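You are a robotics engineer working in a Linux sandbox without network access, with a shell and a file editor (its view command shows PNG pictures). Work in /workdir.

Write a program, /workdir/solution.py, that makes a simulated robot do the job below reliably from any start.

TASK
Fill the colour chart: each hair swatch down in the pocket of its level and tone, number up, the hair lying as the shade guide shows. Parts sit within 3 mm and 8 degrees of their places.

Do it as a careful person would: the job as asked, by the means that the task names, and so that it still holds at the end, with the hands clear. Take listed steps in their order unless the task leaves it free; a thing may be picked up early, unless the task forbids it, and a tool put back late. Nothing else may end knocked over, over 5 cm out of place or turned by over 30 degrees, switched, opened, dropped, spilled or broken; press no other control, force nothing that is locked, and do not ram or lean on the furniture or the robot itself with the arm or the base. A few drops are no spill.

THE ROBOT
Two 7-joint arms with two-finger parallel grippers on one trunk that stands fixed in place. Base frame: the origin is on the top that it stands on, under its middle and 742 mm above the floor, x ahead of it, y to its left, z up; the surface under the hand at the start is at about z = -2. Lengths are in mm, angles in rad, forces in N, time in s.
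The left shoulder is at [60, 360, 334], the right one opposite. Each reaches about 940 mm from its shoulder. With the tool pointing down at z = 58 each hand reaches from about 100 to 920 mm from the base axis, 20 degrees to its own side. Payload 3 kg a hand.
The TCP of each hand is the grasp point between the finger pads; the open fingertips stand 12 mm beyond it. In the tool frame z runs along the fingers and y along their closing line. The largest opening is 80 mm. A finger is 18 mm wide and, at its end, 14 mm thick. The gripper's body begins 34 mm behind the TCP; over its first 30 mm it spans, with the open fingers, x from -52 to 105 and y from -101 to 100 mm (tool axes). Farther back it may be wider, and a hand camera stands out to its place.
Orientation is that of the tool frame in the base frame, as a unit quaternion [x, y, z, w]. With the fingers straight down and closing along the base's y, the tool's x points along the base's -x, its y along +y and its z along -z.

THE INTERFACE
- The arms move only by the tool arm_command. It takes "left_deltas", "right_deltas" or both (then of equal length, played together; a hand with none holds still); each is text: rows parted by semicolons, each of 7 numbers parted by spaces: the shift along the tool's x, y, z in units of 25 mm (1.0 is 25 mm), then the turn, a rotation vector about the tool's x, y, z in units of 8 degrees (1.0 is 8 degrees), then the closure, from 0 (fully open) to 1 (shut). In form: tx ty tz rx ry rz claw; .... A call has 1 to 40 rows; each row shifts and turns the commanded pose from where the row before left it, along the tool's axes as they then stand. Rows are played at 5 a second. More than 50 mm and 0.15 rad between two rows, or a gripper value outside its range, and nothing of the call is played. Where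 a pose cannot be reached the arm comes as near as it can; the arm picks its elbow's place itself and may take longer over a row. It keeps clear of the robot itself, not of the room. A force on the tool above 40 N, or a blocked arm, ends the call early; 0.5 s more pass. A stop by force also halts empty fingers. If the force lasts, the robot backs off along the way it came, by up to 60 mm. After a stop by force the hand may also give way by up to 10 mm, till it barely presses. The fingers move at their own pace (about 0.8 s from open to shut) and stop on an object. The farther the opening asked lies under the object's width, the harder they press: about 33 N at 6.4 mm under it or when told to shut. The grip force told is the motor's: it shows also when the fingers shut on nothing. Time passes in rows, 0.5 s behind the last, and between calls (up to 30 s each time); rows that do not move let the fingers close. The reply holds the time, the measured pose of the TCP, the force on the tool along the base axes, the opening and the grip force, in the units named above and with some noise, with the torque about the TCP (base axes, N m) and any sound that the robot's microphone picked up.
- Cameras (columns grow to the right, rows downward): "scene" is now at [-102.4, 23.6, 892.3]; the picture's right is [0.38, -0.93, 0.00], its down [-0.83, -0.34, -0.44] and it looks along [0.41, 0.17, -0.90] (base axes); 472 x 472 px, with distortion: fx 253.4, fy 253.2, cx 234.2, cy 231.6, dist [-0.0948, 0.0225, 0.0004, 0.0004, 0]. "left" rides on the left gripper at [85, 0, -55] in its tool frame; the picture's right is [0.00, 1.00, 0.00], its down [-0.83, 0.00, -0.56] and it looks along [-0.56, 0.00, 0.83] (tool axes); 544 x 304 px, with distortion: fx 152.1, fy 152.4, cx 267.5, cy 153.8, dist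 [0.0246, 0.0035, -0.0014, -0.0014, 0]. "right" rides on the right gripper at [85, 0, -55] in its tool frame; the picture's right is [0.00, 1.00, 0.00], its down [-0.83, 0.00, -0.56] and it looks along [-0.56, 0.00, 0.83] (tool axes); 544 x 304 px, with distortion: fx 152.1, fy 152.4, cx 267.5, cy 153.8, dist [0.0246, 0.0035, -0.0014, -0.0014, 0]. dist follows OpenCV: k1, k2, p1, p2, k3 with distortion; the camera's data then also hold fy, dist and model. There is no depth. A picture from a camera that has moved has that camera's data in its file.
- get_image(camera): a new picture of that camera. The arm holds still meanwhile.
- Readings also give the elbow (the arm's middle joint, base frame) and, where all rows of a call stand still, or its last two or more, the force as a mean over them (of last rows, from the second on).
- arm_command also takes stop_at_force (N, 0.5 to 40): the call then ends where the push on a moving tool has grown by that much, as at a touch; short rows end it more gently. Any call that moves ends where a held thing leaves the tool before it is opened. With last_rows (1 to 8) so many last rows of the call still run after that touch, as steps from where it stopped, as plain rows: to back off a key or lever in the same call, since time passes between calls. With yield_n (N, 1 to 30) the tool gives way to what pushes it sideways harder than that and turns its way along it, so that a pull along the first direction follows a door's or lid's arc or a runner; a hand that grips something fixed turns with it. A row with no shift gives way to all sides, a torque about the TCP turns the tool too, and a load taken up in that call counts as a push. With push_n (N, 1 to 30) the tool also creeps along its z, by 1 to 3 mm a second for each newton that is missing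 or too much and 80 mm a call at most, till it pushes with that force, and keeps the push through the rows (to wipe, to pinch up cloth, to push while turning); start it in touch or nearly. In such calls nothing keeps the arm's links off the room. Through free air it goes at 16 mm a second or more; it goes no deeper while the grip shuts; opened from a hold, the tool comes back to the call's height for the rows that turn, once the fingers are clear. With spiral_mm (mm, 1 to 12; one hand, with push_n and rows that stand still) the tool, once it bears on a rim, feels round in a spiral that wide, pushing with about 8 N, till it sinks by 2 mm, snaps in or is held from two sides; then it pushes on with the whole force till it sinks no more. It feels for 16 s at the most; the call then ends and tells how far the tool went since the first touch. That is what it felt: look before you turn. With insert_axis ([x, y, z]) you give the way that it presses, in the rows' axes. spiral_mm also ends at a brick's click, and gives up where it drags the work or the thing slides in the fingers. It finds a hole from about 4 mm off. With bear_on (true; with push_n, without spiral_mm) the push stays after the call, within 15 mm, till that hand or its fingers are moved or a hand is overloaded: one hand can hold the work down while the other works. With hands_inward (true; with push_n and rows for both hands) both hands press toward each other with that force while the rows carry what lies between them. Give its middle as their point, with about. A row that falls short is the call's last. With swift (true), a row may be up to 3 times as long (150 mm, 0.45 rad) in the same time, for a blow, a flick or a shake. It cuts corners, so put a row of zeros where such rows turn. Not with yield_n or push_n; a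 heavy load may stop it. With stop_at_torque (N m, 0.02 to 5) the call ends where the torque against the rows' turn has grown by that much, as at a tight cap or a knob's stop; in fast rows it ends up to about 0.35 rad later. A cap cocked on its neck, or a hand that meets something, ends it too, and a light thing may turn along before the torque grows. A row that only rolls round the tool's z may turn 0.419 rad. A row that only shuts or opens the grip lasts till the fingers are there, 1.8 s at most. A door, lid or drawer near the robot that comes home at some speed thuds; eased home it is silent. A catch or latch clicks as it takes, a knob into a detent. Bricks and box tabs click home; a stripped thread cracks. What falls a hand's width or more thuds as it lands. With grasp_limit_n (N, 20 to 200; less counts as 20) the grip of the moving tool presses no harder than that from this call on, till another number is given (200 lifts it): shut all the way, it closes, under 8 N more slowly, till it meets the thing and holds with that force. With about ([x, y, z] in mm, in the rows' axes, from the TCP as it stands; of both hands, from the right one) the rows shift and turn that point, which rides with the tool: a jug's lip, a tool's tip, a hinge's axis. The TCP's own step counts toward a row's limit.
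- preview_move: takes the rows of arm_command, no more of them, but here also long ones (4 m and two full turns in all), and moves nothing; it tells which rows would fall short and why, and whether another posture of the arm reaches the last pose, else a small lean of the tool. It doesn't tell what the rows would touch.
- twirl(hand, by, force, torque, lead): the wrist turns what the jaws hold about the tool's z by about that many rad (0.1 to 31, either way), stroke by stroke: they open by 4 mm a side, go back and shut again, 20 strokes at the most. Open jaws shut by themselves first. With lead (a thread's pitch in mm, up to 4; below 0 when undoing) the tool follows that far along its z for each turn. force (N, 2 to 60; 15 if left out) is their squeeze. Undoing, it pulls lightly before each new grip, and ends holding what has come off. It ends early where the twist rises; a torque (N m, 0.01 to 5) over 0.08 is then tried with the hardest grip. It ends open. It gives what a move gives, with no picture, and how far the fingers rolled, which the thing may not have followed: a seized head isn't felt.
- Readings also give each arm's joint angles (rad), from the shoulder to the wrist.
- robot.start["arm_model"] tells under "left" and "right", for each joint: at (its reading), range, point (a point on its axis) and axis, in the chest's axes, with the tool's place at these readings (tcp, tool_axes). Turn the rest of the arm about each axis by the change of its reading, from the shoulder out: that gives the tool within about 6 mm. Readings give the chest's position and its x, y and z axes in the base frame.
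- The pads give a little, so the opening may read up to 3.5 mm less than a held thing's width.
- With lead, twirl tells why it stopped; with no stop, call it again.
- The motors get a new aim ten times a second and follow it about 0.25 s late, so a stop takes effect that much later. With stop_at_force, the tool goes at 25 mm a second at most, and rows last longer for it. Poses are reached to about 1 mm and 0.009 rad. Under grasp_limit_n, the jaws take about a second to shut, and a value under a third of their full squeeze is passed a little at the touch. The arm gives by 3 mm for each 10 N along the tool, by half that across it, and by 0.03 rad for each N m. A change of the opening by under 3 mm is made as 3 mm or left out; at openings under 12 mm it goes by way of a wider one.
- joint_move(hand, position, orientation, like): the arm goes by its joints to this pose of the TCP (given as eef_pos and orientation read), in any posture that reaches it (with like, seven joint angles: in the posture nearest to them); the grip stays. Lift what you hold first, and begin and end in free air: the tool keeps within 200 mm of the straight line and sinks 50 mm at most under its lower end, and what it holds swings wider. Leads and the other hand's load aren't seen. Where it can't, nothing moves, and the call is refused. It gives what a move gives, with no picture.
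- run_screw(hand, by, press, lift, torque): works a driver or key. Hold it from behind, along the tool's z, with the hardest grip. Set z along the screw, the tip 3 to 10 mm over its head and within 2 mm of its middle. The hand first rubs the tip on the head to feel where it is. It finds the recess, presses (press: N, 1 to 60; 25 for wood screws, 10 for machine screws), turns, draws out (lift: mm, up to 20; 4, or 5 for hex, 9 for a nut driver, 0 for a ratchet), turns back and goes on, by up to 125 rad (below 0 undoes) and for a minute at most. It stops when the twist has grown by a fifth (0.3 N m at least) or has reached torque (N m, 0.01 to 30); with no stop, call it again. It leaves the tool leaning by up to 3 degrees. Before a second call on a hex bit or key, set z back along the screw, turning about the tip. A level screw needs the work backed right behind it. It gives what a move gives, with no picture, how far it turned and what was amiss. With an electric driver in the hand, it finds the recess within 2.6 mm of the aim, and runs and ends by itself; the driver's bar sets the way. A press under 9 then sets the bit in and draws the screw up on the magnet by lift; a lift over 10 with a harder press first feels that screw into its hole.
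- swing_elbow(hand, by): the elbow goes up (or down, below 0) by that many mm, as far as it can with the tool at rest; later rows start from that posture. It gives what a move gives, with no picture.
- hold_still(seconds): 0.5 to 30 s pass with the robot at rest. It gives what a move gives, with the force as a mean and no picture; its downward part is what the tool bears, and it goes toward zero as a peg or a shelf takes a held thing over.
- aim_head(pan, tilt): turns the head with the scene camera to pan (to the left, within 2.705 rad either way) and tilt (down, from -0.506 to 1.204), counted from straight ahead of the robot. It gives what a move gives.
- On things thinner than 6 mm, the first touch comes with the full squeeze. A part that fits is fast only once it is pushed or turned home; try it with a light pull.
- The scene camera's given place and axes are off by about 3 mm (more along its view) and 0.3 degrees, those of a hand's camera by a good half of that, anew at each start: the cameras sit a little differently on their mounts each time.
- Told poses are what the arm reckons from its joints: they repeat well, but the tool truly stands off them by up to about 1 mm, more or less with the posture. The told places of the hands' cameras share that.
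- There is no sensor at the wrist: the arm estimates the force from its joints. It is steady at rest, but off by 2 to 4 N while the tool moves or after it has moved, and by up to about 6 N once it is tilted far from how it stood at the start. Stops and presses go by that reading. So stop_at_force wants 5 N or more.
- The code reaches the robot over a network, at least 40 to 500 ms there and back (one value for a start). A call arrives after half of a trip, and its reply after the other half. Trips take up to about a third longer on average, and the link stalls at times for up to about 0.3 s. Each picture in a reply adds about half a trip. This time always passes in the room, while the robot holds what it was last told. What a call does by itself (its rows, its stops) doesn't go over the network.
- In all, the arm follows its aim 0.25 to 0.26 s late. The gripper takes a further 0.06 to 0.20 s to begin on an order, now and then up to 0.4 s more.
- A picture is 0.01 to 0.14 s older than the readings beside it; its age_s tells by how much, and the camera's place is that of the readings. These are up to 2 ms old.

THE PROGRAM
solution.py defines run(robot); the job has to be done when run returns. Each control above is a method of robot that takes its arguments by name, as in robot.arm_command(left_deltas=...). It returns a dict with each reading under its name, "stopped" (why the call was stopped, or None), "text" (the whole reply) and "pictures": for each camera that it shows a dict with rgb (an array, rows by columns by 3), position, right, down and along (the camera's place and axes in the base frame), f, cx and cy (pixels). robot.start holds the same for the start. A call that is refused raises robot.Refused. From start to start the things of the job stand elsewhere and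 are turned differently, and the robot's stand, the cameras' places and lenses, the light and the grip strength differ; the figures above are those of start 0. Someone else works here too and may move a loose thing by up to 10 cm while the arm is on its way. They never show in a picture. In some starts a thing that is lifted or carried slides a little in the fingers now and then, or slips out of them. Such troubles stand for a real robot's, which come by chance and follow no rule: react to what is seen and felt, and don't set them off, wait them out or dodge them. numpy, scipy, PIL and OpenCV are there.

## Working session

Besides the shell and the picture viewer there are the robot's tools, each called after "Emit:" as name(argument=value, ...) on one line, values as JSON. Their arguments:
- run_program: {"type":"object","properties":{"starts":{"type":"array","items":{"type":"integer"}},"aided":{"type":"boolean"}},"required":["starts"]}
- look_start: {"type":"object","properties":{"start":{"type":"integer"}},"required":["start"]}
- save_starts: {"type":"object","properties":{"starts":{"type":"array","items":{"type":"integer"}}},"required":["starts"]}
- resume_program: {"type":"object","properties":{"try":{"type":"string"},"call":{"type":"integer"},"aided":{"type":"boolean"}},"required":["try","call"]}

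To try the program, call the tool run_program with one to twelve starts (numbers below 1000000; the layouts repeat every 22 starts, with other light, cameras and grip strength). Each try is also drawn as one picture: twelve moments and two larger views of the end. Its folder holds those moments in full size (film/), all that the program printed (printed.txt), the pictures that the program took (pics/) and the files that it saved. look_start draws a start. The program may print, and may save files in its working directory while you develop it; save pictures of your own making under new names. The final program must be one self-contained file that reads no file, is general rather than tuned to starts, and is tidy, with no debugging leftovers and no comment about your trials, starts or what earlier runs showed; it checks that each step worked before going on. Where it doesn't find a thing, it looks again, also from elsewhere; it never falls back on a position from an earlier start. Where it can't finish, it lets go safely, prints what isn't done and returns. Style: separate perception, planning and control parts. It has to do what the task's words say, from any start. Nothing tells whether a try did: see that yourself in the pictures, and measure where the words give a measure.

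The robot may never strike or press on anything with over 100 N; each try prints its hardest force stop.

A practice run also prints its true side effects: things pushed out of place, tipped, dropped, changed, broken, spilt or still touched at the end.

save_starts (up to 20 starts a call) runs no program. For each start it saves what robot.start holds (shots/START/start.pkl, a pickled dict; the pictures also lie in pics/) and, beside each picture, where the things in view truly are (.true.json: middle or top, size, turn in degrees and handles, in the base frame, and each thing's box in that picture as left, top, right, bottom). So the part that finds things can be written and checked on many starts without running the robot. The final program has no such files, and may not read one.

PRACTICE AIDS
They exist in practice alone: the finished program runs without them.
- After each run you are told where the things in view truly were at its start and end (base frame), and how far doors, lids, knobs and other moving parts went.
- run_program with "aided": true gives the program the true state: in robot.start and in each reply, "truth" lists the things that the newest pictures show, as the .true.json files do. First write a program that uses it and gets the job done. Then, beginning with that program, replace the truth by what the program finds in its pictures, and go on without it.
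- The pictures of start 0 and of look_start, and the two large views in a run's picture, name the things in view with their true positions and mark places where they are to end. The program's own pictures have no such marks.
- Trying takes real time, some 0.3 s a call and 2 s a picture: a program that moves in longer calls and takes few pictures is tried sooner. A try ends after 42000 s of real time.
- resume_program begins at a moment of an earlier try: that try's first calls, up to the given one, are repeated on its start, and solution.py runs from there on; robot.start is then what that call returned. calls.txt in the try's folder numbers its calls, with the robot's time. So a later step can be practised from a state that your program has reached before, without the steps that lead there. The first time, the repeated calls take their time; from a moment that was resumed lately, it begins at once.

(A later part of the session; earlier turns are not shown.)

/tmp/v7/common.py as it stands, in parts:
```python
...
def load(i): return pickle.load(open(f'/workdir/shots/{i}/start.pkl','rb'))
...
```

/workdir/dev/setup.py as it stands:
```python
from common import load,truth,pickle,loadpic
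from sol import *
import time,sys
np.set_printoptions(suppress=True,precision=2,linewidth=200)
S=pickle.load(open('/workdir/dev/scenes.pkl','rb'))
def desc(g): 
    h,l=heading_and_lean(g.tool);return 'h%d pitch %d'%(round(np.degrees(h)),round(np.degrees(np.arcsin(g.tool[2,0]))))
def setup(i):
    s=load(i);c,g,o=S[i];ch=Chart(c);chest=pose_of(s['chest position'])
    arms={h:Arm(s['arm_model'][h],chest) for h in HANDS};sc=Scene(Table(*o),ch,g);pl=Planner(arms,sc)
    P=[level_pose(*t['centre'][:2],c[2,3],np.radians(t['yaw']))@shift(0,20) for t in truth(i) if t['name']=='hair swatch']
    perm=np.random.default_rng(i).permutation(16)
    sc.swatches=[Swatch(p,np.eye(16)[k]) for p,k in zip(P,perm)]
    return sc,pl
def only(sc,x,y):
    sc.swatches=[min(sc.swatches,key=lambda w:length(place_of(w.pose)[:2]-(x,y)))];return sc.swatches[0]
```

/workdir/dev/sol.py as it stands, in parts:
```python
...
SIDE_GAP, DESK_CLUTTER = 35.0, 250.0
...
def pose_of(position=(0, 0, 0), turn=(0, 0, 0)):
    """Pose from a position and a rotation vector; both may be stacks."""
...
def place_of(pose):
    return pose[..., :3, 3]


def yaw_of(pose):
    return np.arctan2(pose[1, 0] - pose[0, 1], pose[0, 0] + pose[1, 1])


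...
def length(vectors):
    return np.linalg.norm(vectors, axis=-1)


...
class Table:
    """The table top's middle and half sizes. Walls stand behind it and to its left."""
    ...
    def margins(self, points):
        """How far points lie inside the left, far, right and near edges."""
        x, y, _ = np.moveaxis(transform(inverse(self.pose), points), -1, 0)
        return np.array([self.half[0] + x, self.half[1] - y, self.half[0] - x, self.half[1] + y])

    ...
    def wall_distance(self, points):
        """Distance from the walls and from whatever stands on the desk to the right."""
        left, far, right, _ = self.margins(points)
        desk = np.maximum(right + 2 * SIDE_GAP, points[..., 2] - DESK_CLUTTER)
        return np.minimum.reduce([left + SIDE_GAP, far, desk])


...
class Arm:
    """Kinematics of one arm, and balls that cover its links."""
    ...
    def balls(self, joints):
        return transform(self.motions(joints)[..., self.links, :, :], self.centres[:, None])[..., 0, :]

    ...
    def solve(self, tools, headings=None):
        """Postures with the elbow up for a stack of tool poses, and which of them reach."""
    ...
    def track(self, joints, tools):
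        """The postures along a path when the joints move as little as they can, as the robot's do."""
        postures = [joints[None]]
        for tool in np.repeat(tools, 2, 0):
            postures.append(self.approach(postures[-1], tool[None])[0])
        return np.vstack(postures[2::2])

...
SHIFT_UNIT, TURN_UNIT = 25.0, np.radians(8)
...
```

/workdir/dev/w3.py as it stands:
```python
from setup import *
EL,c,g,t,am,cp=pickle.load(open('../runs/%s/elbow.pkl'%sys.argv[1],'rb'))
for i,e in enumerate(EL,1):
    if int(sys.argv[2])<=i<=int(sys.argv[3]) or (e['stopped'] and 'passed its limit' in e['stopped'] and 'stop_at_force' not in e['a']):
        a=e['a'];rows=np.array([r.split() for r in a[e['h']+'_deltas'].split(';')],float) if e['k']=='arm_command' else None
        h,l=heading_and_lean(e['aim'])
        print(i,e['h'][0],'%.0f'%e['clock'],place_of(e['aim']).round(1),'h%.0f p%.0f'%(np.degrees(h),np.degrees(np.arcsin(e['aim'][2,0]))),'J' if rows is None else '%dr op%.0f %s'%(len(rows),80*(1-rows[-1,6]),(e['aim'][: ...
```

```bash
cd /workdir/dev; sed -n 28,60p src/a_geometry.py
```

```text
# Geometry
# ----------------------------------------------------------------------------

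HANDS = ("left", "right")
LEVELS = ("4", "6", "8", "10")
TONES = (".1", ".3", ".4", ".6")
SHADES = tuple(level + tone for tone in TONES for level in LEVELS)

BLOCK_WIDTH, BLOCK_DEPTH, BLOCK_HEIGHT = 20.0, 16.0, 18.0
BLOCK_BOX = ((-10, -8, 0), (10, 8, BLOCK_HEIGHT))
HAIR_BOX = ((-12.5, -48, 0), (12.5, -8, 14))
SWATCH_BOX = ((-10, -46, 0), (10, 8, BLOCK_HEIGHT))
BLOCK_MIDDLE = np.array([0, 0, BLOCK_HEIGHT / 2])
# Elliptic sections of the hair: y, height of the middle, half width and half thickness.
HAIR_SECTIONS = np.array([
    (-9, 11, 7, 3), (-18, 10.5, 8.8, 2.8), (-27, 8.5, 10.5, 2.4), (-36, 6, 11.7, 2), (-45, 3, 12.3, 1.4),
])

BOARD_HEIGHT, RIM_HEIGHT = 10.0, 5.0
COLUMN_X = 46.0 * np.array([-1.5, -0.5, 0.5, 1.5])
ROW_Y = 69.0 * np.array([1.5, 0.5, -0.5, -1.5])
BOARD_BOX = ((-148.5, -181, 0), (104, 122.5, BOARD_HEIGHT))
TABS_BOX = ((-167, -26, 0), (122, -4, 5))

GUIDE_WIDTH, GUIDE_DEPTH, GUIDE_HEIGHT = 420.0, 193.0, 265.0
GUIDE_BOX = ((-GUIDE_WIDTH / 2, 0, 0), (GUIDE_WIDTH / 2, GUIDE_DEPTH, GUIDE_HEIGHT))

SIDE_GAP, DESK_CLUTTER = 35.0, 250.0

FINGERTIP = 12.4
FULL_OPENING = 80.0
CAMERA_PLACE = (85.0, 0.0, -55.0)
ARM_PLATES = (((-110, 255, -15), (165, 465, 0)), ((-110, -465, -15), (165, -255, 0)))
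```

```bash
cd /workdir/dev; sed -n 346,503p src/c_planning.py; sed -n 559,689p src/c_planning.py
```

```text
def carrying_grasps(pose, grasps):
    """These grasps, made from above for a swatch that lies any way up."""
    frame = inverse(pose) @ levelled(pose)
    tolerance = 2 if tilt_of(pose) < TILTED else 5
    return [replace(grasp, tool=frame @ grasp.tool, tolerance=tolerance) for grasp in grasps]


def grounded(pose, floor):
    """Pose of a level swatch that stands on the floor where this one lies."""
    return moved(levelled(pose), (floor - levelled(pose)[2, 3]) * UP)


def turning_grasps(pose, floor):
    """Grasps along an overturned swatch's length, with which a swing of the wrist rolls it toward number up.

    One that lies on its side is taken by its ends; upside down, its block stands free over the hair.
    """
    local = inverse(grounded(pose, floor)) @ pose
    if tilt_of(pose) > np.pi - OVERTURNED:
        point, width, opening = np.array([0, -2, 10.5]), BLOCK_DEPTH, BLOCK_DEPTH + 18
    else:
        ends = transform(local, SWATCH_POINTS)[:, 1]
        point = np.array([transform(local, [(0, -20, 6)])[0, 0], (ends.min() + ends.max()) / 2, 4])
        width, opening = np.ptp(ends), np.ptp(ends) + 12
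    grasps = []
    for heading, first, last in itertools.product((0, np.pi), [*TURN_PITCHES, *MIDDLE_PITCHES], TURN_PITCHES):
        tool = inverse(local) @ tip_over(point, heading, first, 5)
        cost = abs(first) + PART_TURN_COST * (first in MIDDLE_PITCHES)
        grasps.append(Grasp(tool, width, opening, cost, tolerance=5, turn=last - first))
    return [grasp for grasp in grasps if tilt_of(turned(pose, grasp)) < tilt_of(pose) - 0.6]


def rested(poses, height):
    """Swatch poses raised or lowered until they touch a surface."""
    lowest = transform(poses, np.vstack([corners(BLOCK_BOX), HAIR_SURFACE]))[..., 2].min(-1)
    return moved(poses, (height - lowest)[..., None] * UP)


def turned(pose, grasp):
    """How a swatch lies, in its levelled frame, when the grasp lets go of it."""
    pose = pose @ grasp.tool @ pose_of(turn=(0, grasp.turn, 0)) @ inverse(grasp.tool)
    return inverse(levelled(pose)) @ pose


def finger_offsets(opening):
    return (-opening / 2 - 6, opening / 2 + 6) if opening else (0,)


@functools.cache
def tuggers():
    """Ways to pinch a swatch by its block or the root of its hair, to draw it over the table."""
    ways = np.vstack([
        grid((0, -8, -15, -21), (0, -15, -26, 20, 32, 44), (-90, 90), (0, -20, 20)),
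        grid([0], (-15, -26, 32, 45), (-90, 90), (-35, 35)),
        grid([-29], (32, 45), [90], (0, -20, 20)),
    ])
    grasps = []
    for y, pitch, flank, slant in ways:
        tool = tip_over(np.array([0, y, 2.5]), *np.radians((flank + slant, pitch)), 4)
        if clears_palm(tool):
            grasps.append(Grasp(tool, BLOCK_WIDTH, BLOCK_WIDTH + 20, (abs(pitch) + abs(slant) - y) / 30))
    return grasps


@functools.cache
def pushers(direction, opening):
    """Ways to set the shut fingers, or one of the open ones, behind a swatch to push it in a direction of its frame."""
    ahead = np.array([np.cos(direction), np.sin(direction), 0])
    outline = np.vstack([swatch_points(5) * (1, 1, share) for share in (0.3, 1)])
    angles = np.radians(grid((0, -15, -26, 20, 35, 45), (-90, 90), (0, -25, 25)))
    against_hair_tip = ahead[1] > 0.85
    grasps = []
    for side, (pitch, flank, slant) in itertools.product(finger_offsets(opening), () if against_hair_tip else angles):
        tool = tip_over(np.array([0, -10, 3.5]), direction + flank + slant, pitch, 6.4) @ shift(y=side)
        tools = moved(tool, -np.arange(15, 90, 1.5)[:, None] * ahead)
        local = transform(inverse(tools), outline)
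        clear = np.min([box_distance(local, box).min(1) for box in finger_boxes(opening)], 0) > RUN_UP
        if clear.any():
            grasps.append(Grasp(tools[clear][0], 0, opening, 2 * abs(pitch) + abs(slant) + 0.5 * (opening > 0)))
    return grasps


@functools.cache
def draggers(opening):
    """Ways to press a fingertip on the root of a swatch's hair, where it can be drawn along without tipping."""
    angles = np.radians(grid(range(0, 360, 15), (0, -20, -33, 30, 44, 52)))
    block = grid(span(10, 2), span(8, 2), [BLOCK_HEIGHT + 3])
    on_hair = ((0, -19, 13), (0, -24, 12), (0, -29, 10.5))
    grasps = []
    for point, side, (heading, pitch) in itertools.product(on_hair, finger_offsets(opening), angles):
        tool = moved(pitched(heading, pitch), point) @ shift(9 * np.sign(pitch), side, -FINGERTIP)
        if gap_to(tool, block, finger_boxes(opening)) > 1 and clears_palm(tool):
            grasps.append(Grasp(tool, 0, opening, 2 * abs(pitch) + 0.5 * (opening > 0) + (point[1] / 22) ** 4))
    return grasps


def slide_ways(direction, level):
    """The kinds of slide, each with its cost and with grasps of one opening.

    Only a level swatch can be dragged, best with its block ahead, so that the finger can't skid off.
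    """
    drag_cost = DRAG_COST + SKID_COST * (1 - np.sin(direction))
    ways = [("tug", TUG_COST, tuggers())]
    ways += [("push", PUSH_COST, pushers(direction, opening)) for opening in (0, FULL_OPENING)]
    ways += [("drag", drag_cost, draggers(opening)) for opening in (0, FULL_OPENING) if level]
    return [way for way in ways if way[2]]


def squeezed(held, grasp):
    """A swatch's pose in the tool's frame once the closing fingers have centred and aligned it."""
    error = held @ grasp.tool
    return pose_of(place_of(error) * (1, 0, 1), turn_between(np.eye(4), error) * (0, 1, 0)) @ inverse(grasp.tool)


def tools_for(swatches, grasps):
    """The tool's pose for each grasp (columns) at each swatch pose (rows)."""
    return np.reshape(swatches, (-1, 1, 4, 4)) @ np.array([grasp.tool for grasp in grasps])


def visit_costs(room, swatches, grasps, opening=None):
    """Cost of coming down with each grasp to each swatch pose and going up again."""
    tools = tools_for(swatches, grasps).reshape(-1, 4, 4)
    opening = opening or grasps[0].opening
    costs = room.judge(tools, opening)
    able = np.isfinite(costs)
    if able.any():
        costs[able] = np.maximum(costs[able], room.judge(moved(tools[able], LIFT * UP), opening))
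    return costs.reshape(-1, len(grasps))


@dataclass
class Move:
    """One handling of a swatch: how it is taken and where it is left."""

    cost: float
    kind: str = None
    swatch: Swatch = None
    hand: str = None
    grasp: Grasp = None
    target: np.ndarray = None

    @property
    def tool(self):
        return self.swatch.pose @ self.grasp.tool

    @property
    def way(self):
        return place_of(self.target) - place_of(self.swatch.pose)


def cheapest(moves):
    return min([Move(np.inf), *moves], key=lambda move: move.cost)


def ranked(costs):
    """Indices of the finite costs, the least first."""
    return np.argsort(costs)[:np.isfinite(costs).sum()]

    def pocket_free(self, swatch):
        """Whether no other swatch lies astray on the chart at or beside this one's pocket."""
        seated = Swatch(self.scene.chart.pocket(swatch.shade))
        ends = [BLOCK_MIDDLE, (0, -40, 4)]
        others = [transform(other.pose, ends) for other in self.scene.astray() if other is not swatch]
        return all(seated.distance(block) > NEIGHBOURHOOD and seated.distance(hair) > 28 for block, hair in others)

    def insertion(self, hand, swatch):
        costs = self.taking_costs(hand, swatch, swatch.pose, GRASPS)[0] + self.seating_costs(hand, swatch)
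        return Move(costs.min(), "insert", swatch, hand, GRASPS[costs.argmin()], self.scene.chart.pocket(swatch.shade))

    def free_places(self, room, near, count=24):
        """Swatch poses on bare table, the nearest first."""
        chart = self.scene.chart
        points = transform(chart.pose, grid(span(440, 40), span(320, 40), [0]))
        points, places = points[points[:, 0] > ROBOT_FRONT], []
        for point in points[np.argsort(length(points - near) + 0.5 * length(points - place_of(chart.pose)))]:
            poses = level_pose(*point, np.arange(8) * np.pi / 4) @ shift(y=20)
            if room.ground_slack(poses[:1]) > 20:
                places.append(poses[room.ground_slack(poses) > 20])
                if len(places) == count:
                    break
        return np.vstack(places)

    def lay_downs(self, hand, swatch, grasp, near):
        """Moves that leave a swatch where one of the hands can take it on, the best first."""
        room = self.room(hand, swatch)
        height = room.chart.table + (0 if swatch.level else 3)
        places = rested(self.free_places(room, near) @ turned(swatch.pose, grasp), height)
        costs = visit_costs(room, places, [grasp])[:, 0] + self.onward_costs(swatch, places, 2)
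        costs += length(place_of(places) - near) / 500
        return [Move(costs[i], "relay", swatch, hand, grasp, places[i]) for i in ranked(costs)]

    def relay(self, hand, swatch, grasps):
        """Take the swatch with the best of these grasps, and put it down where it is easier to handle."""
        grasps = fitting(grasps)
        taking = self.taking_costs(hand, swatch, swatch.pose, grasps)[0] if grasps else [np.inf]
        if np.isinf(min(taking)):
            return Move(np.inf)
        move = cheapest(self.lay_downs(hand, swatch, grasps[taking.argmin()], place_of(swatch.pose)))
        return replace(move, cost=move.cost + taking.min() + RELAY_COST)

    def lanes(self, swatch, ground):
        """The directions in which there is free table to slide a swatch: cost, direction and the poses on the way.

        These are the poses of a level swatch that starts at the ground pose.
        """
        room, attitude = self.room(HANDS[0], swatch), inverse(ground) @ swatch.pose
        least = min(5.0, room.ground_slack(ground[None])[0] - 1)
        distances, open_ground = np.arange(10, 210, 10), room.open_ground()
        for direction in np.arange(24) * np.pi / 12:
            lane = ground @ pose_of(distances[:, None] * (np.cos(direction), np.sin(direction), 0))
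            free = (np.minimum.accumulate(room.ground_slack(lane)) > least).sum()
            stops = [stop for stop in (2, 5, 8, 13, 19) if stop < free]
            if stops:
                swerved = (lane[stops, None] @ level_pose(0, -10, 0, span(0.6, 0.6)) @ shift(y=10)).reshape(-1, 4, 4)
                costs = self.onward_costs(swatch, swerved @ attitude, 6).reshape(len(stops), -1).mean(1) / 2
                costs += length(place_of(lane[stops, None]) - open_ground).min(1) / 20 + distances[stops] / 70
                yield costs.min(), direction, lane[:min(stops[costs.argmin()] + 1, LONGEST_SLIDE // 10)]

    def slide(self, swatch):
        """Tug, push or drag the swatch toward where it can be taken."""
        best = Move(np.inf)
        ground = swatch.pose if swatch.level else grounded(swatch.pose, self.scene.chart.table)
        attitude = inverse(ground) @ swatch.pose

        @functools.cache
        def best_starts(hand, grasps):
            costs = self.taking_costs(hand, swatch, ground, grasps)[0]
            return {grasps[i]: costs[i] for i in ranked(costs)[:8]}

        for cost, direction, lane in sorted(self.lanes(swatch, ground), key=lambda lane: lane[0]):
            for (kind, effort, grasps), hand in itertools.product(slide_ways(direction, swatch.level), HANDS):
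                least = cost + effort + self.repeat_cost(swatch, kind, place_of(lane[-1]) - place_of(ground))
                starts = least < best.cost and best_starts(hand, tuple(grasps))
                if starts:
                    ways = visit_costs(self.room(hand, swatch), lane[::-2], list(starts)).max(0)
                    for (grasp, start), way in zip(starts.items(), ways):
                        total = least + 0.7 * start + 0.3 * way
                        grasp = replace(grasp, tool=inverse(attitude) @ grasp.tool)
                        best = cheapest([best, Move(total, kind, swatch, hand, grasp, lane[-1] @ attitude)])
        return best

    def best_move(self, swatches, active):
        """The easy swatches go first, which makes room round the hard ones."""
        scene = self.scene
        ready = [swatch for swatch in swatches if swatch.level and not scene.seated(swatch)]
        moves = [self.insertion(hand, swatch) for hand in HANDS for swatch in ready if self.pocket_free(swatch)]
        easy = [move for move in moves if move.cost < EASY]
        if easy:
            return min(easy, key=lambda move: move.cost + CHANGE_COST * (move.hand != active))
        for swatch in swatches:
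            on_table = not scene.chart.lies_under([block_middle(swatch.pose)])[0]
            turns = turning_grasps(swatch.pose, scene.chart.table) if on_table else []
            ways = [self.relay(hand, swatch, turns) for hand in HANDS]
            if cheapest(ways).kind is None:
                ways = [self.relay(hand, swatch, carrying_grasps(swatch.pose, GRASPS + SPARE_GRASPS)) for hand in HANDS]
            if on_table and (swatch.level or cheapest(ways).kind is None):
                ways.append(self.slide(swatch))
            moves += ways
        return cheapest(moves)

    def next_move(self, swatches, active):
        """What lies astray on the chart is cleared first, if need be by lifting its neighbours out of their pockets."""
        scene = self.scene
        astray = scene.astray()
        neighbours = [[other] for swatch in astray
                      for other in scene.near(block_middle(swatch.pose), NEIGHBOURHOOD) if other not in astray]
        for group in (astray, *neighbours, scene.loose()):
            move = self.best_move([swatch for swatch in group if swatch in swatches], active)
            if move.kind:
                break
        return move

    def above(self, move):
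        """The tool's pose before it comes down. Drags are made in tight spots: they start low and to the roomy side."""
        tool, opening = move.tool, move.grasp.opening
        if move.kind != "drag":
            return moved(tool, LIFT * UP)
        room, poses = self.room(move.hand, move.swatch), moved(tool, grid(span(8, 4), span(8, 4), [LOW_HOVER]))
        return poses[(room.judge(poses, opening) - room.finger_slack(poses, opening) / 3).argmin()]

    def stands_over(self, move):
        """Where to look from before taking a swatch: the camera over it if there is room, then the fingers."""
        hover = self.above(move)
        aside = (place_of(move.swatch.pose) - transform(hover, [CAMERA_PLACE])[0]) * (1, 1, 0)
        way = moved(hover, np.linspace(0, 0.9, 7)[:, None] * aside)
        costs = self.room(move.hand).judge(way, move.grasp.opening)
        clear = way[np.maximum.accumulate(costs) < costs[0] + 1]
        return [clear[-1], hover] if len(clear) > 2 and length(aside) > 30 else [hover]
```

```bash
cd /workdir/dev; nproc; export OMP_NUM_THREADS=1 OPENBLAS_NUM_THREADS=1; time (seq 0 21 | xargs -P $(nproc) -I{} sh -c 'python t_plan.py {} > ../tmp/plan_{}.txt 2>&1'); for i in $(seq 0 21); do grep -v "insert\|Counter\|high carry" ../tmp/plan_$i.txt; done
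```

```text
2
Still running in the background as job /tmp/bash_jobs.1000/7fb3a12aaf26 (pid 15684).
```

```bash
cat /tmp/bash_jobs.1000/7fb3a12aaf26/stdout | cut -c1-110; mkdir -p /workdir/tmp/v10; cp /workdir/tmp/plan_*.txt /workdir/tmp/v10/
```

```text
2
   relay left 4.2 [117. -80.] 20.0 h-90 pitch -24 32.0 y-1 z21 [145.  77.] 
   relay right 6.2 [270. 388.] 174.0 h-90 pitch 32 32.0 y1 z21 [184. -77.] 
   tug right 16.0 [ 76. -15.] 123.0 h90 pitch 45 40.0 y-34 z17 [ 88. -19.] INTR
   tug left 27.5 [ 55. 216.] -127.0 h-125 pitch 45 40.0 y4 z17 [-28. -12.] 
   tug left 18.6 [ 27. 204.] -127.0 h-110 pitch 44 40.0 y5 z17 [ 89. -11.] 
L 0 moves 21 rows [874] 53s
   relay right 4.5 [559. 182.] 169.0 h0 pitch 0 32.0 y0 z26 [-9. 47.] 
   relay left 4.8 [658. 286.] 103.0 h0 pitch 0 32.0 y0 z26 [ 3. 41.] 
   relay right 6.4 [  89. -180.] -20.0 h-90 pitch 44 32.0 y2 z21 [86. 22.] 
   relay left 8.1 [214. 424.] 177.0 h0 pitch 44 32.0 y0 z29 [  79. -112.] 
L 1 moves 20 rows [1004] 46s
   relay right 3.6 [229. 194.] -32.0 h-90 pitch 0 32.0 y0 z23 [-7.  8.] 
   relay left 5.1 [591. 179.] -171.0 h0 pitch 0 32.0 y0 z26 [-46.  32.] 
   relay right 6.5 [ 116. -191.] -12.0 h-90 pitch 44 32.0 y2 z21 [55. 13.] 
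L 2 moves 19 rows [900] 40s
   relay right 6.2 [266. 391.] -23.0 h0 pitch -24 32.0 y0 z29 [ 50. -31.] 
   relay right 7.3 [ 218. -430.] 19.0 h90 pitch 44 32.0 y-2 z21 [103.  71.] 
L 3 moves 18 rows [863] 31s
   relay right 3.8 [270. 156.] -128.0 h-90 pitch 0 32.0 y0 z23 [-2. 10.] 
   relay right 4.0 [532. 150.] 84.0 h90 pitch 0 32.0 y-6 z18 [-37.  10.] 
L 4 moves 18 rows [841] 44s
   relay right 4.5 [ 510. -168.] 179.0 h0 pitch 0 32.0 y0 z26 [-59.   6.] 
   relay left 6.2 [ 498. -253.] -144.0 h90 pitch 32 32.0 y-1 z21 [-85.  66.] 
   relay left 6.7 [ 238. -291.] -158.0 h180 pitch -24 32.0 y0 z29 [48.  5.] 
L 5 moves 19 rows [881] 44s
   relay left 4.9 [527.  15.] -152.0 h0 pitch 0 32.0 y0 z26 [-95. 133.] 
   relay right 7.7 [165. 252.] 134.0 h180 pitch -12 32.0 y0 z28 [ 49. -13.] 
   tug left 9.0 [ 198. -321.] 65.0 h-70 pitch -26 40.0 y-18 z17 [85. 31.] 
L 6 moves 19 rows [878] 67s
   relay right 5.6 [77. 79.] -76.0 h-90 pitch 32 32.0 y1 z21 [108.  -7.] 
   relay left 5.9 [ 162. -225.] -137.0 h180 pitch -12 32.0 y0 z28 [30. -1.] 
   tug right 8.5 [140. 244.] 68.0 h-110 pitch -15 40.0 y-23 z16 [ 23. -55.] 
L 7 moves 19 rows [858] 49s
   relay right 5.2 [ 537. -101.] -3.0 h180 pitch 0 32.0 y0 z26 [-50. -85.] 
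   relay right 5.6 [ 98. 202.] -42.0 h0 pitch -12 32.0 y0 z28 [107.   1.] 
   relay left 6.1 [ 164. -221.] -155.0 h180 pitch -12 32.0 y0 z28 [37. 24.] 
L 8 moves 19 rows [795] 38s
   relay left 5.2 [475. -56.] -8.0 h180 pitch 0 32.0 y0 z26 [ -44. -126.] 
   relay left 5.2 [  97. -222.] 126.0 h-90 pitch -24 32.0 y-1 z21 [134.  44.] 
   push right 10.0 [ 82. 191.] 173.0 h115 pitch -15 80.0 y-28 z17 [ 89. -11.] 
   push right 11.4 [195. 320.] 172.0 h35 pitch 35 80.0 y11 z18 [ 71. -55.] 
   relay right 14.7 [ 59. -64.] -7.0 h180 pitch 44 32.0 y0 z29 [ 170. -154.] INTR
L 9 moves 21 rows [1006] 61s
   relay left 5.6 [513. -82.] -9.0 h180 pitch 0 32.0 y0 z26 [-75. -71.] 
   relay left 7.1 [136.  17.] 15.0 h0 pitch -12 32.0 y0 z28 [  43. -166.] 
L 10 moves 18 rows [772] 28s
   relay left 3.6 [ 194. -164.] 21.0 h-90 pitch 0 32.0 y0 z23 [ 20. -34.] 
   relay right 5.0 [530. 139.] -35.0 h180 pitch 0 32.0 y0 z26 [-48.  17.] 
   relay right 5.9 [142. 202.] 113.0 h180 pitch -12 32.0 y0 z28 [ 45. -26.] 
   relay left 8.0 [  64. -121.] 131.0 h0 pitch 20 32.0 y0 z29 [ 217. -165.] 
L 11 moves 19 rows [935] 51s
   relay left 8.1 [269. 436.] -176.0 h0 pitch 32 32.0 y0 z29 [178.  -6.] 
   relay left 9.7 [ 91. 552.] 9.0 h-90 pitch 32 32.0 y1 z21 [177.  89.] 
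    ROUTE True left [283.3  117.53  59.9 ] [ 90.62 553.32  62.79] 2.8s
   relay left 10.2 [239. 526.] -171.0 h-90 pitch -24 32.0 y-1 z21 [106. -31.] 
   relay left 7.1 [345. 495.] 180.0 h-90 pitch 0 32.0 y0 z18 [84.  9.] 
L 12 moves 20 rows [797] 45s
   relay right 3.6 [279.  72.] -79.0 h-90 pitch 0 32.0 y0 z23 [ 6. 53.] 
   relay right 5.5 [ 628. -335.] -122.0 h0 pitch -12 32.0 y0 z28 [-87. -26.] 
   relay left 5.6 [ 178. -222.] -146.0 h180 pitch 0 32.0 y0 z26 [18.  3.] 
   relay left 5.7 [ 217. -326.] -119.0 h-90 pitch 32 32.0 y1 z21 [83.  8.] 
   relay left 10.3 [ 69. 215.] -73.0 h180 pitch 44 32.0 y0 z29 [118. -50.] 
L 13 moves 21 rows [769] 61s
   relay left 3.2 [137. -79.] 58.0 h-90 pitch -12 32.0 y0 z20 [59. 82.] 
   relay left 5.6 [485.  69.] 127.0 h0 pitch -12 32.0 y0 z28 [-172.  -77.] 
   relay right 6.2 [451.  26.] -8.0 h180 pitch -12 32.0 y0 z28 [-104.  -85.] 
   relay right 6.8 [108. 100.] -126.0 h0 pitch 32 32.0 y0 z29 [ 122. -112.] 
   relay right 7.2 [288. 374.] 121.0 h180 pitch -12 32.0 y0 z28 [178. -41.] 
   tug left 14.6 [169. 449.] -104.0 h-55 pitch 45 40.0 y4 z17 [77. 46.] 
   relay left 8.4 [247. 496.] -104.0 h-90 pitch 32 32.0 y1 z21 [  65. -100.] 
   push left 16.4 [ 17. -98.] 114.0 h-165 pitch -26 80.0 y-26 z18 [70. 57.] 
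   push left 11.8 [ 89. -43.] 132.0 h10 pitch 45 80.0 y75 z18 [80. 41.] 
L 14 moves 25 rows [954] 89s
   relay right 5.0 [ 527. -266.] -18.0 h180 pitch 0 32.0 y0 z26 [-43.  -2.] 
   relay left 5.3 [527.  73.] 20.0 h180 pitch 0 32.0 y0 z26 [-6. 85.] 
   relay left 5.6 [ 118. -106.] 153.0 h0 pitch 12 32.0 y0 z28 [121. -95.] 
   relay left 6.1 [542. -34.] -2.0 h180 pitch -12 32.0 y0 z28 [ -69. -154.] 
   relay left 6.2 [ 252. -368.] 20.0 h0 pitch -24 32.0 y0 z29 [66.  7.] 
   relay right 6.5 [110.  85.] -172.0 h0 pitch 20 32.0 y0 z29 [325.  59.] 
   tug right 11.0 [  38. -171.] 124.0 h125 pitch 32 40.0 y-3 z17 [90.  6.] 
   tug left 11.8 [170. 358.] 112.0 h70 pitch 45 40.0 y-34 z17 [ 83. -35.] 
L 15 moves 24 rows [957] 115s
   relay right 7.0 [140. 220.] 162.0 h180 pitch -12 32.0 y0 z28 [ 46. -48.] 
   relay left 7.7 [205. 492.] 169.0 h90 pitch 44 32.0 y-2 z21 [ 123. -107.] 
L 16 moves 18 rows [954] 28s
   relay right 5.6 [496. -25.] -167.0 h0 pitch -12 32.0 y0 z28 [-76. 160.] 
   relay right 6.0 [145. 232.] -61.0 h0 pitch -12 32.0 y0 z28 [ 40. -48.] 
   relay left 7.6 [ 207. -331.] 116.0 h90 pitch 44 32.0 y-2 z21 [ 33. 130.] 
L 17 moves 19 rows [916] 39s
   relay right 5.3 [155. -32.] -12.0 h0 pitch 0 32.0 y0 z26 [148. -10.] 
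   relay left 7.0 [212. 397.] 102.0 h90 pitch 44 32.0 y-2 z21 [117. -53.] 
   relay left 8.2 [173. 494.] -162.0 h90 pitch 44 32.0 y-2 z21 [ 122. -165.] 
L 18 moves 19 rows [934] 36s
   relay left 4.5 [ 464. -167.] 177.0 h0 pitch 0 32.0 y0 z26 [-27. -11.] 
   relay left 5.3 [566. 149.] -172.0 h0 pitch 0 32.0 y0 z26 [ 9. 82.] 
   relay right 7.6 [212. 290.] -42.0 h0 pitch -24 32.0 y0 z29 [  3. -62.] 
   relay left 8.1 [ 166. -275.] 52.0 h0 pitch -24 32.0 y0 z29 [51. 36.] 
L 19 moves 19 rows [865] 44s
   relay right 7.0 [497. -31.] -143.0 h0 pitch -12 32.0 y0 z28 [-100. -166.] 
   relay right 7.7 [127. 234.] 127.0 h180 pitch -24 32.0 y0 z29 [ 68. -33.] 
   tug right 10.3 [189. 323.] 78.0 h-90 pitch -26 40.0 y-24 z17 [ 67. -60.] 
   drag left 19.1 [ 81. 254.] -71.0 h150 pitch 52 80.0 y18 z27 [ 81. -39.] 
   relay right 5.9 [162. 214.] -71.0 h0 pitch -12 32.0 y0 z28 [232. -39.] 
L 20 moves 21 rows [1016] 38s
   drag right 16.4 [147. 263.] -69.0 h30 pitch -20 80.0 y-60 z27 [ 82. -37.] 
L 21 moves 17 rows [663] 19s
```

```bash
cd /workdir/dev; cat ex11.py; cat > w4.py <<'E'
from setup import *
for run in sys.argv[1:]:
    EL,c,g,t,am,cp=pickle.load(open('../runs/%s/elbow.pkl'%run,'rb'))
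    arm=Arm(am['left'],pose_of(cp));T=Table(*t);err=[];jm=[]
    print(run,'table',place_of(T.pose).round(),np.degrees(yaw_of(T.pose)).round(1),T.half.round(),'shoulder-wall',(T.margins(arm.shoulder[None])[0]+SIDE_GAP).round())
    def cl(q): d=(T.wall_distance(arm.balls(np.array(q)))-arm.radii);return d.min(-1),d.argmin(-1)
    for i,e in enumerate(EL,1):
        if e['h']!='left': continue
        d,k=cl(e['q'])
        if e['k']=='arm_command':
            rows=np.array([r.split() for r in e['a']['left_deltas'].split(';')],float);P=[e['aim']]
            for r in rows: P.append(P[-1]@pose_of(r[:3]*25,r[3:6]*TURN_UNIT))
            P=np.array(P);tr=arm.track(np.array(e['q'][0]),P)[e['at']];nom=arm.solve(P[e['at']])[0]
            if not e['stopped']: err+=list(length(arm.balls(tr)-arm.balls(np.array(e['q']))).max(1)[1:]) if len(rows)>8 else []
            if d.min()<12: print(i,len(rows),'r',place_of(P[0]).round(),place_of(P[-1]).round(),'real',d.round(),'pred',cl(tr)[0].round(),'nom',cl(nom)[0].round(),k[d.argmin()])
        else:
            jm.append(length(arm.balls(np.array(e['q'][1]))-arm.balls(np.array(e['a']['like']))).max())
            if d.min()<12: print(i,'J',d.round(),cl(e['a']['like'])[0].round())
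    print('track err',np.percentile(err,[50,90,99,100]).round(),'joint_move err',np.percentile(jm,[50,90,100]).round())
E
python w4.py 058_start2558 058_start2565 058_start2573 058_start2572 | sed 's/\. / /g; s/  */ /g' | cut -c1-200
```

```text
def true_list(job,name):
    job.picture(name);return [t for t in DBG['truth'] if t['name']=='hair swatch']
def _run(robot):
    job=Job(robot);job.find_scene();key=round(robot.start['pictures']['scene']['position'][0],1)
    rng=np.random.default_rng(int(abs(key)*10));sc,pl=job.scene,job.planner;job.survey()
    for k in range(4): job.insert(pl.next_move(sc.swatches,job.active))
    n=0
    for k in range(400):
        if n>=24: break
        sw=sc.swatches[rng.integers(len(sc.swatches))];name='left' if sw.pose[1,3]>0 else 'right'
        v=(rng.choice([0,0,0,-12,12,-24,20]),rng.choice([0,180]),14.5);v+=(rng.choice([0,-7,7])*(v[0]==0),)
        if k%5==0: v=(0,rng.choice([-90,90]),rng.choice([11.5,14.5]),rng.choice([0,-7,7]))
        if not sw.level: continue
        m=pl.relay(name,sw,[block_grasp(*v)])
        if m.cost>12: continue
        n+=1;s=sc.seated(sw)
        try: job.relay(m);r='ok %s %.0f'%(place_of(inverse(m.target)@sw.pose).round(1),np.degrees(yaw_of(inverse(m.target)@sw.pose)))
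        except Setback as e: r=str(e);job.recover(m)
        print('R',*map(float,v),'seated' if s else '',r)
058_start2558 table [386 -78 -6.] -75.6 [655 441.] shoulder-wall [184.]
4 1 r [413 238 430.] [404 269 443.] real [15 4.] pred [16 4.] nom [19 16.] 7
5 1 r [404 269 443.] [395 299 456.] real [ 4 -8.] pred [ 4 -5.] nom [16 17.] 7
6 J [-8 17.] 17.0
7 1 r [394 299 456.] [386 330 469.] real [17 11.] pred [17 11.] nom [16 22.] 7
8 1 r [386 330 469.] [377 360 481.] real [11 7.] pred [11 7.] nom [22 32.] 7
9 J [ 7 32.] 32.0
120 1 r [384 227 262.] [389 253 281.] real [20 7.] pred [20 7.] nom [28 23.] 7
121 J [ 7 24.] 23.0
123 1 r [394 281 301.] [390 296 328.] real [15 5.] pred [15 5.] nom [22 18.] 7
124 1 r [390 296 328.] [386 312 356.] real [ 5 -3.] pred [ 5 -3.] nom [18 17.] 7
125 J [-3 17.] 17.0
126 1 r [386 312 355.] [383 328 383.] real [17 10.] pred [17 11.] nom [18 19.] 7
127 1 r [383 328 384.] [379 344 411.] real [10 6.] pred [11 6.] nom [20 24.] 7
128 1 r [379 344 411.] [375 359 439.] real [6 3.] pred [6 3.] nom [24 30.] 7
129 J [ 3 27.] 30.0
318 1 r [413 220 338.] [407 244 360.] real [26 11.] pred [26 12.] nom [29 20.] 7
319 1 r [407 244 360.] [400 269 382.] real [11 -0.] pred [12 0.] nom [19 15.] 7
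320 1 r [400 269 383.] [394 293 405.] real [-0 -8.] pred [ 0 -8.] nom [14 14.] 7
321 J [-8 16.] 14.0
322 1 r [394 293 405.] [388 318 427.] real [16 10.] pred [16 11.] nom [14 18.] 7
323 1 r [387 318 427.] [381 342 449.] real [10 8.] pred [11 7.] nom [17 24.] 7
324 1 r [381 342 449.] [375 366 472.] real [8 5.] pred [8 5.] nom [24 34.] 7
325 J [ 5 33.] 34.0
track err [ 2 5 8 20.] joint_move err [ 3 13 23.]
058_start2565 table [395 -82 -3.] -76.3 [662 446.] shoulder-wall [188.]
4 1 r [424 235 443.] [413 267 454.] real [23 10.] pred [23 10.] nom [29 24.] 7
5 1 r [413 267 454.] [402 298 464.] real [10 -1.] pred [10 -1.] nom [24 24.] 7
6 J [-1 25.] 24.0
247 1 r [396 223 319.] [393 248 343.] real [18 4.] pred [18 4.] nom [24 17.] 7
248 1 r [393 249 342.] [390 274 367.] real [ 4 -6.] pred [ 5 -6.] nom [17 15.] 7
249 J [-6 14.] 15.0
250 1 r [390 274 366.] [388 300 391.] real [14 7.] pred [14 7.] nom [15 18.] 7
251 1 r [388 301 391.] [385 326 415.] real [7 2.] pred [7 3.] nom [17 24.] 7
252 J [ 2 23.] 24.0
track err [ 2 6 10 11.] joint_move err [1 4 4.]
058_start2573 table [381 -30 -8.] -78.4 [657 441.] shoulder-wall [246.]
track err [2 5 8 9.] joint_move err [ 5 20 20.]
058_start2572 table [386 -80 -1.] -80.3 [656 445.] shoulder-wall [202.]
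186 1 r [358 171 332.] [362 198 353.] real [17 4.] pred [18 4.] nom [25 18.] 7
187 1 r [362 198 353.] [365 226 374.] real [4 7.] pred [ 5 -6.] nom [18 17.] 7
189 1 r [364 218 366.] [358 224 338.] real [7 9.] pred [7 9.] nom [16 21.] 7
190 1 r [358 224 339.] [353 230 311.] real [ 9 14.] pred [ 9 13.] nom [21 27.] 7
track err [ 2 5 13 13.] joint_move err [ 3 20 27.]
```

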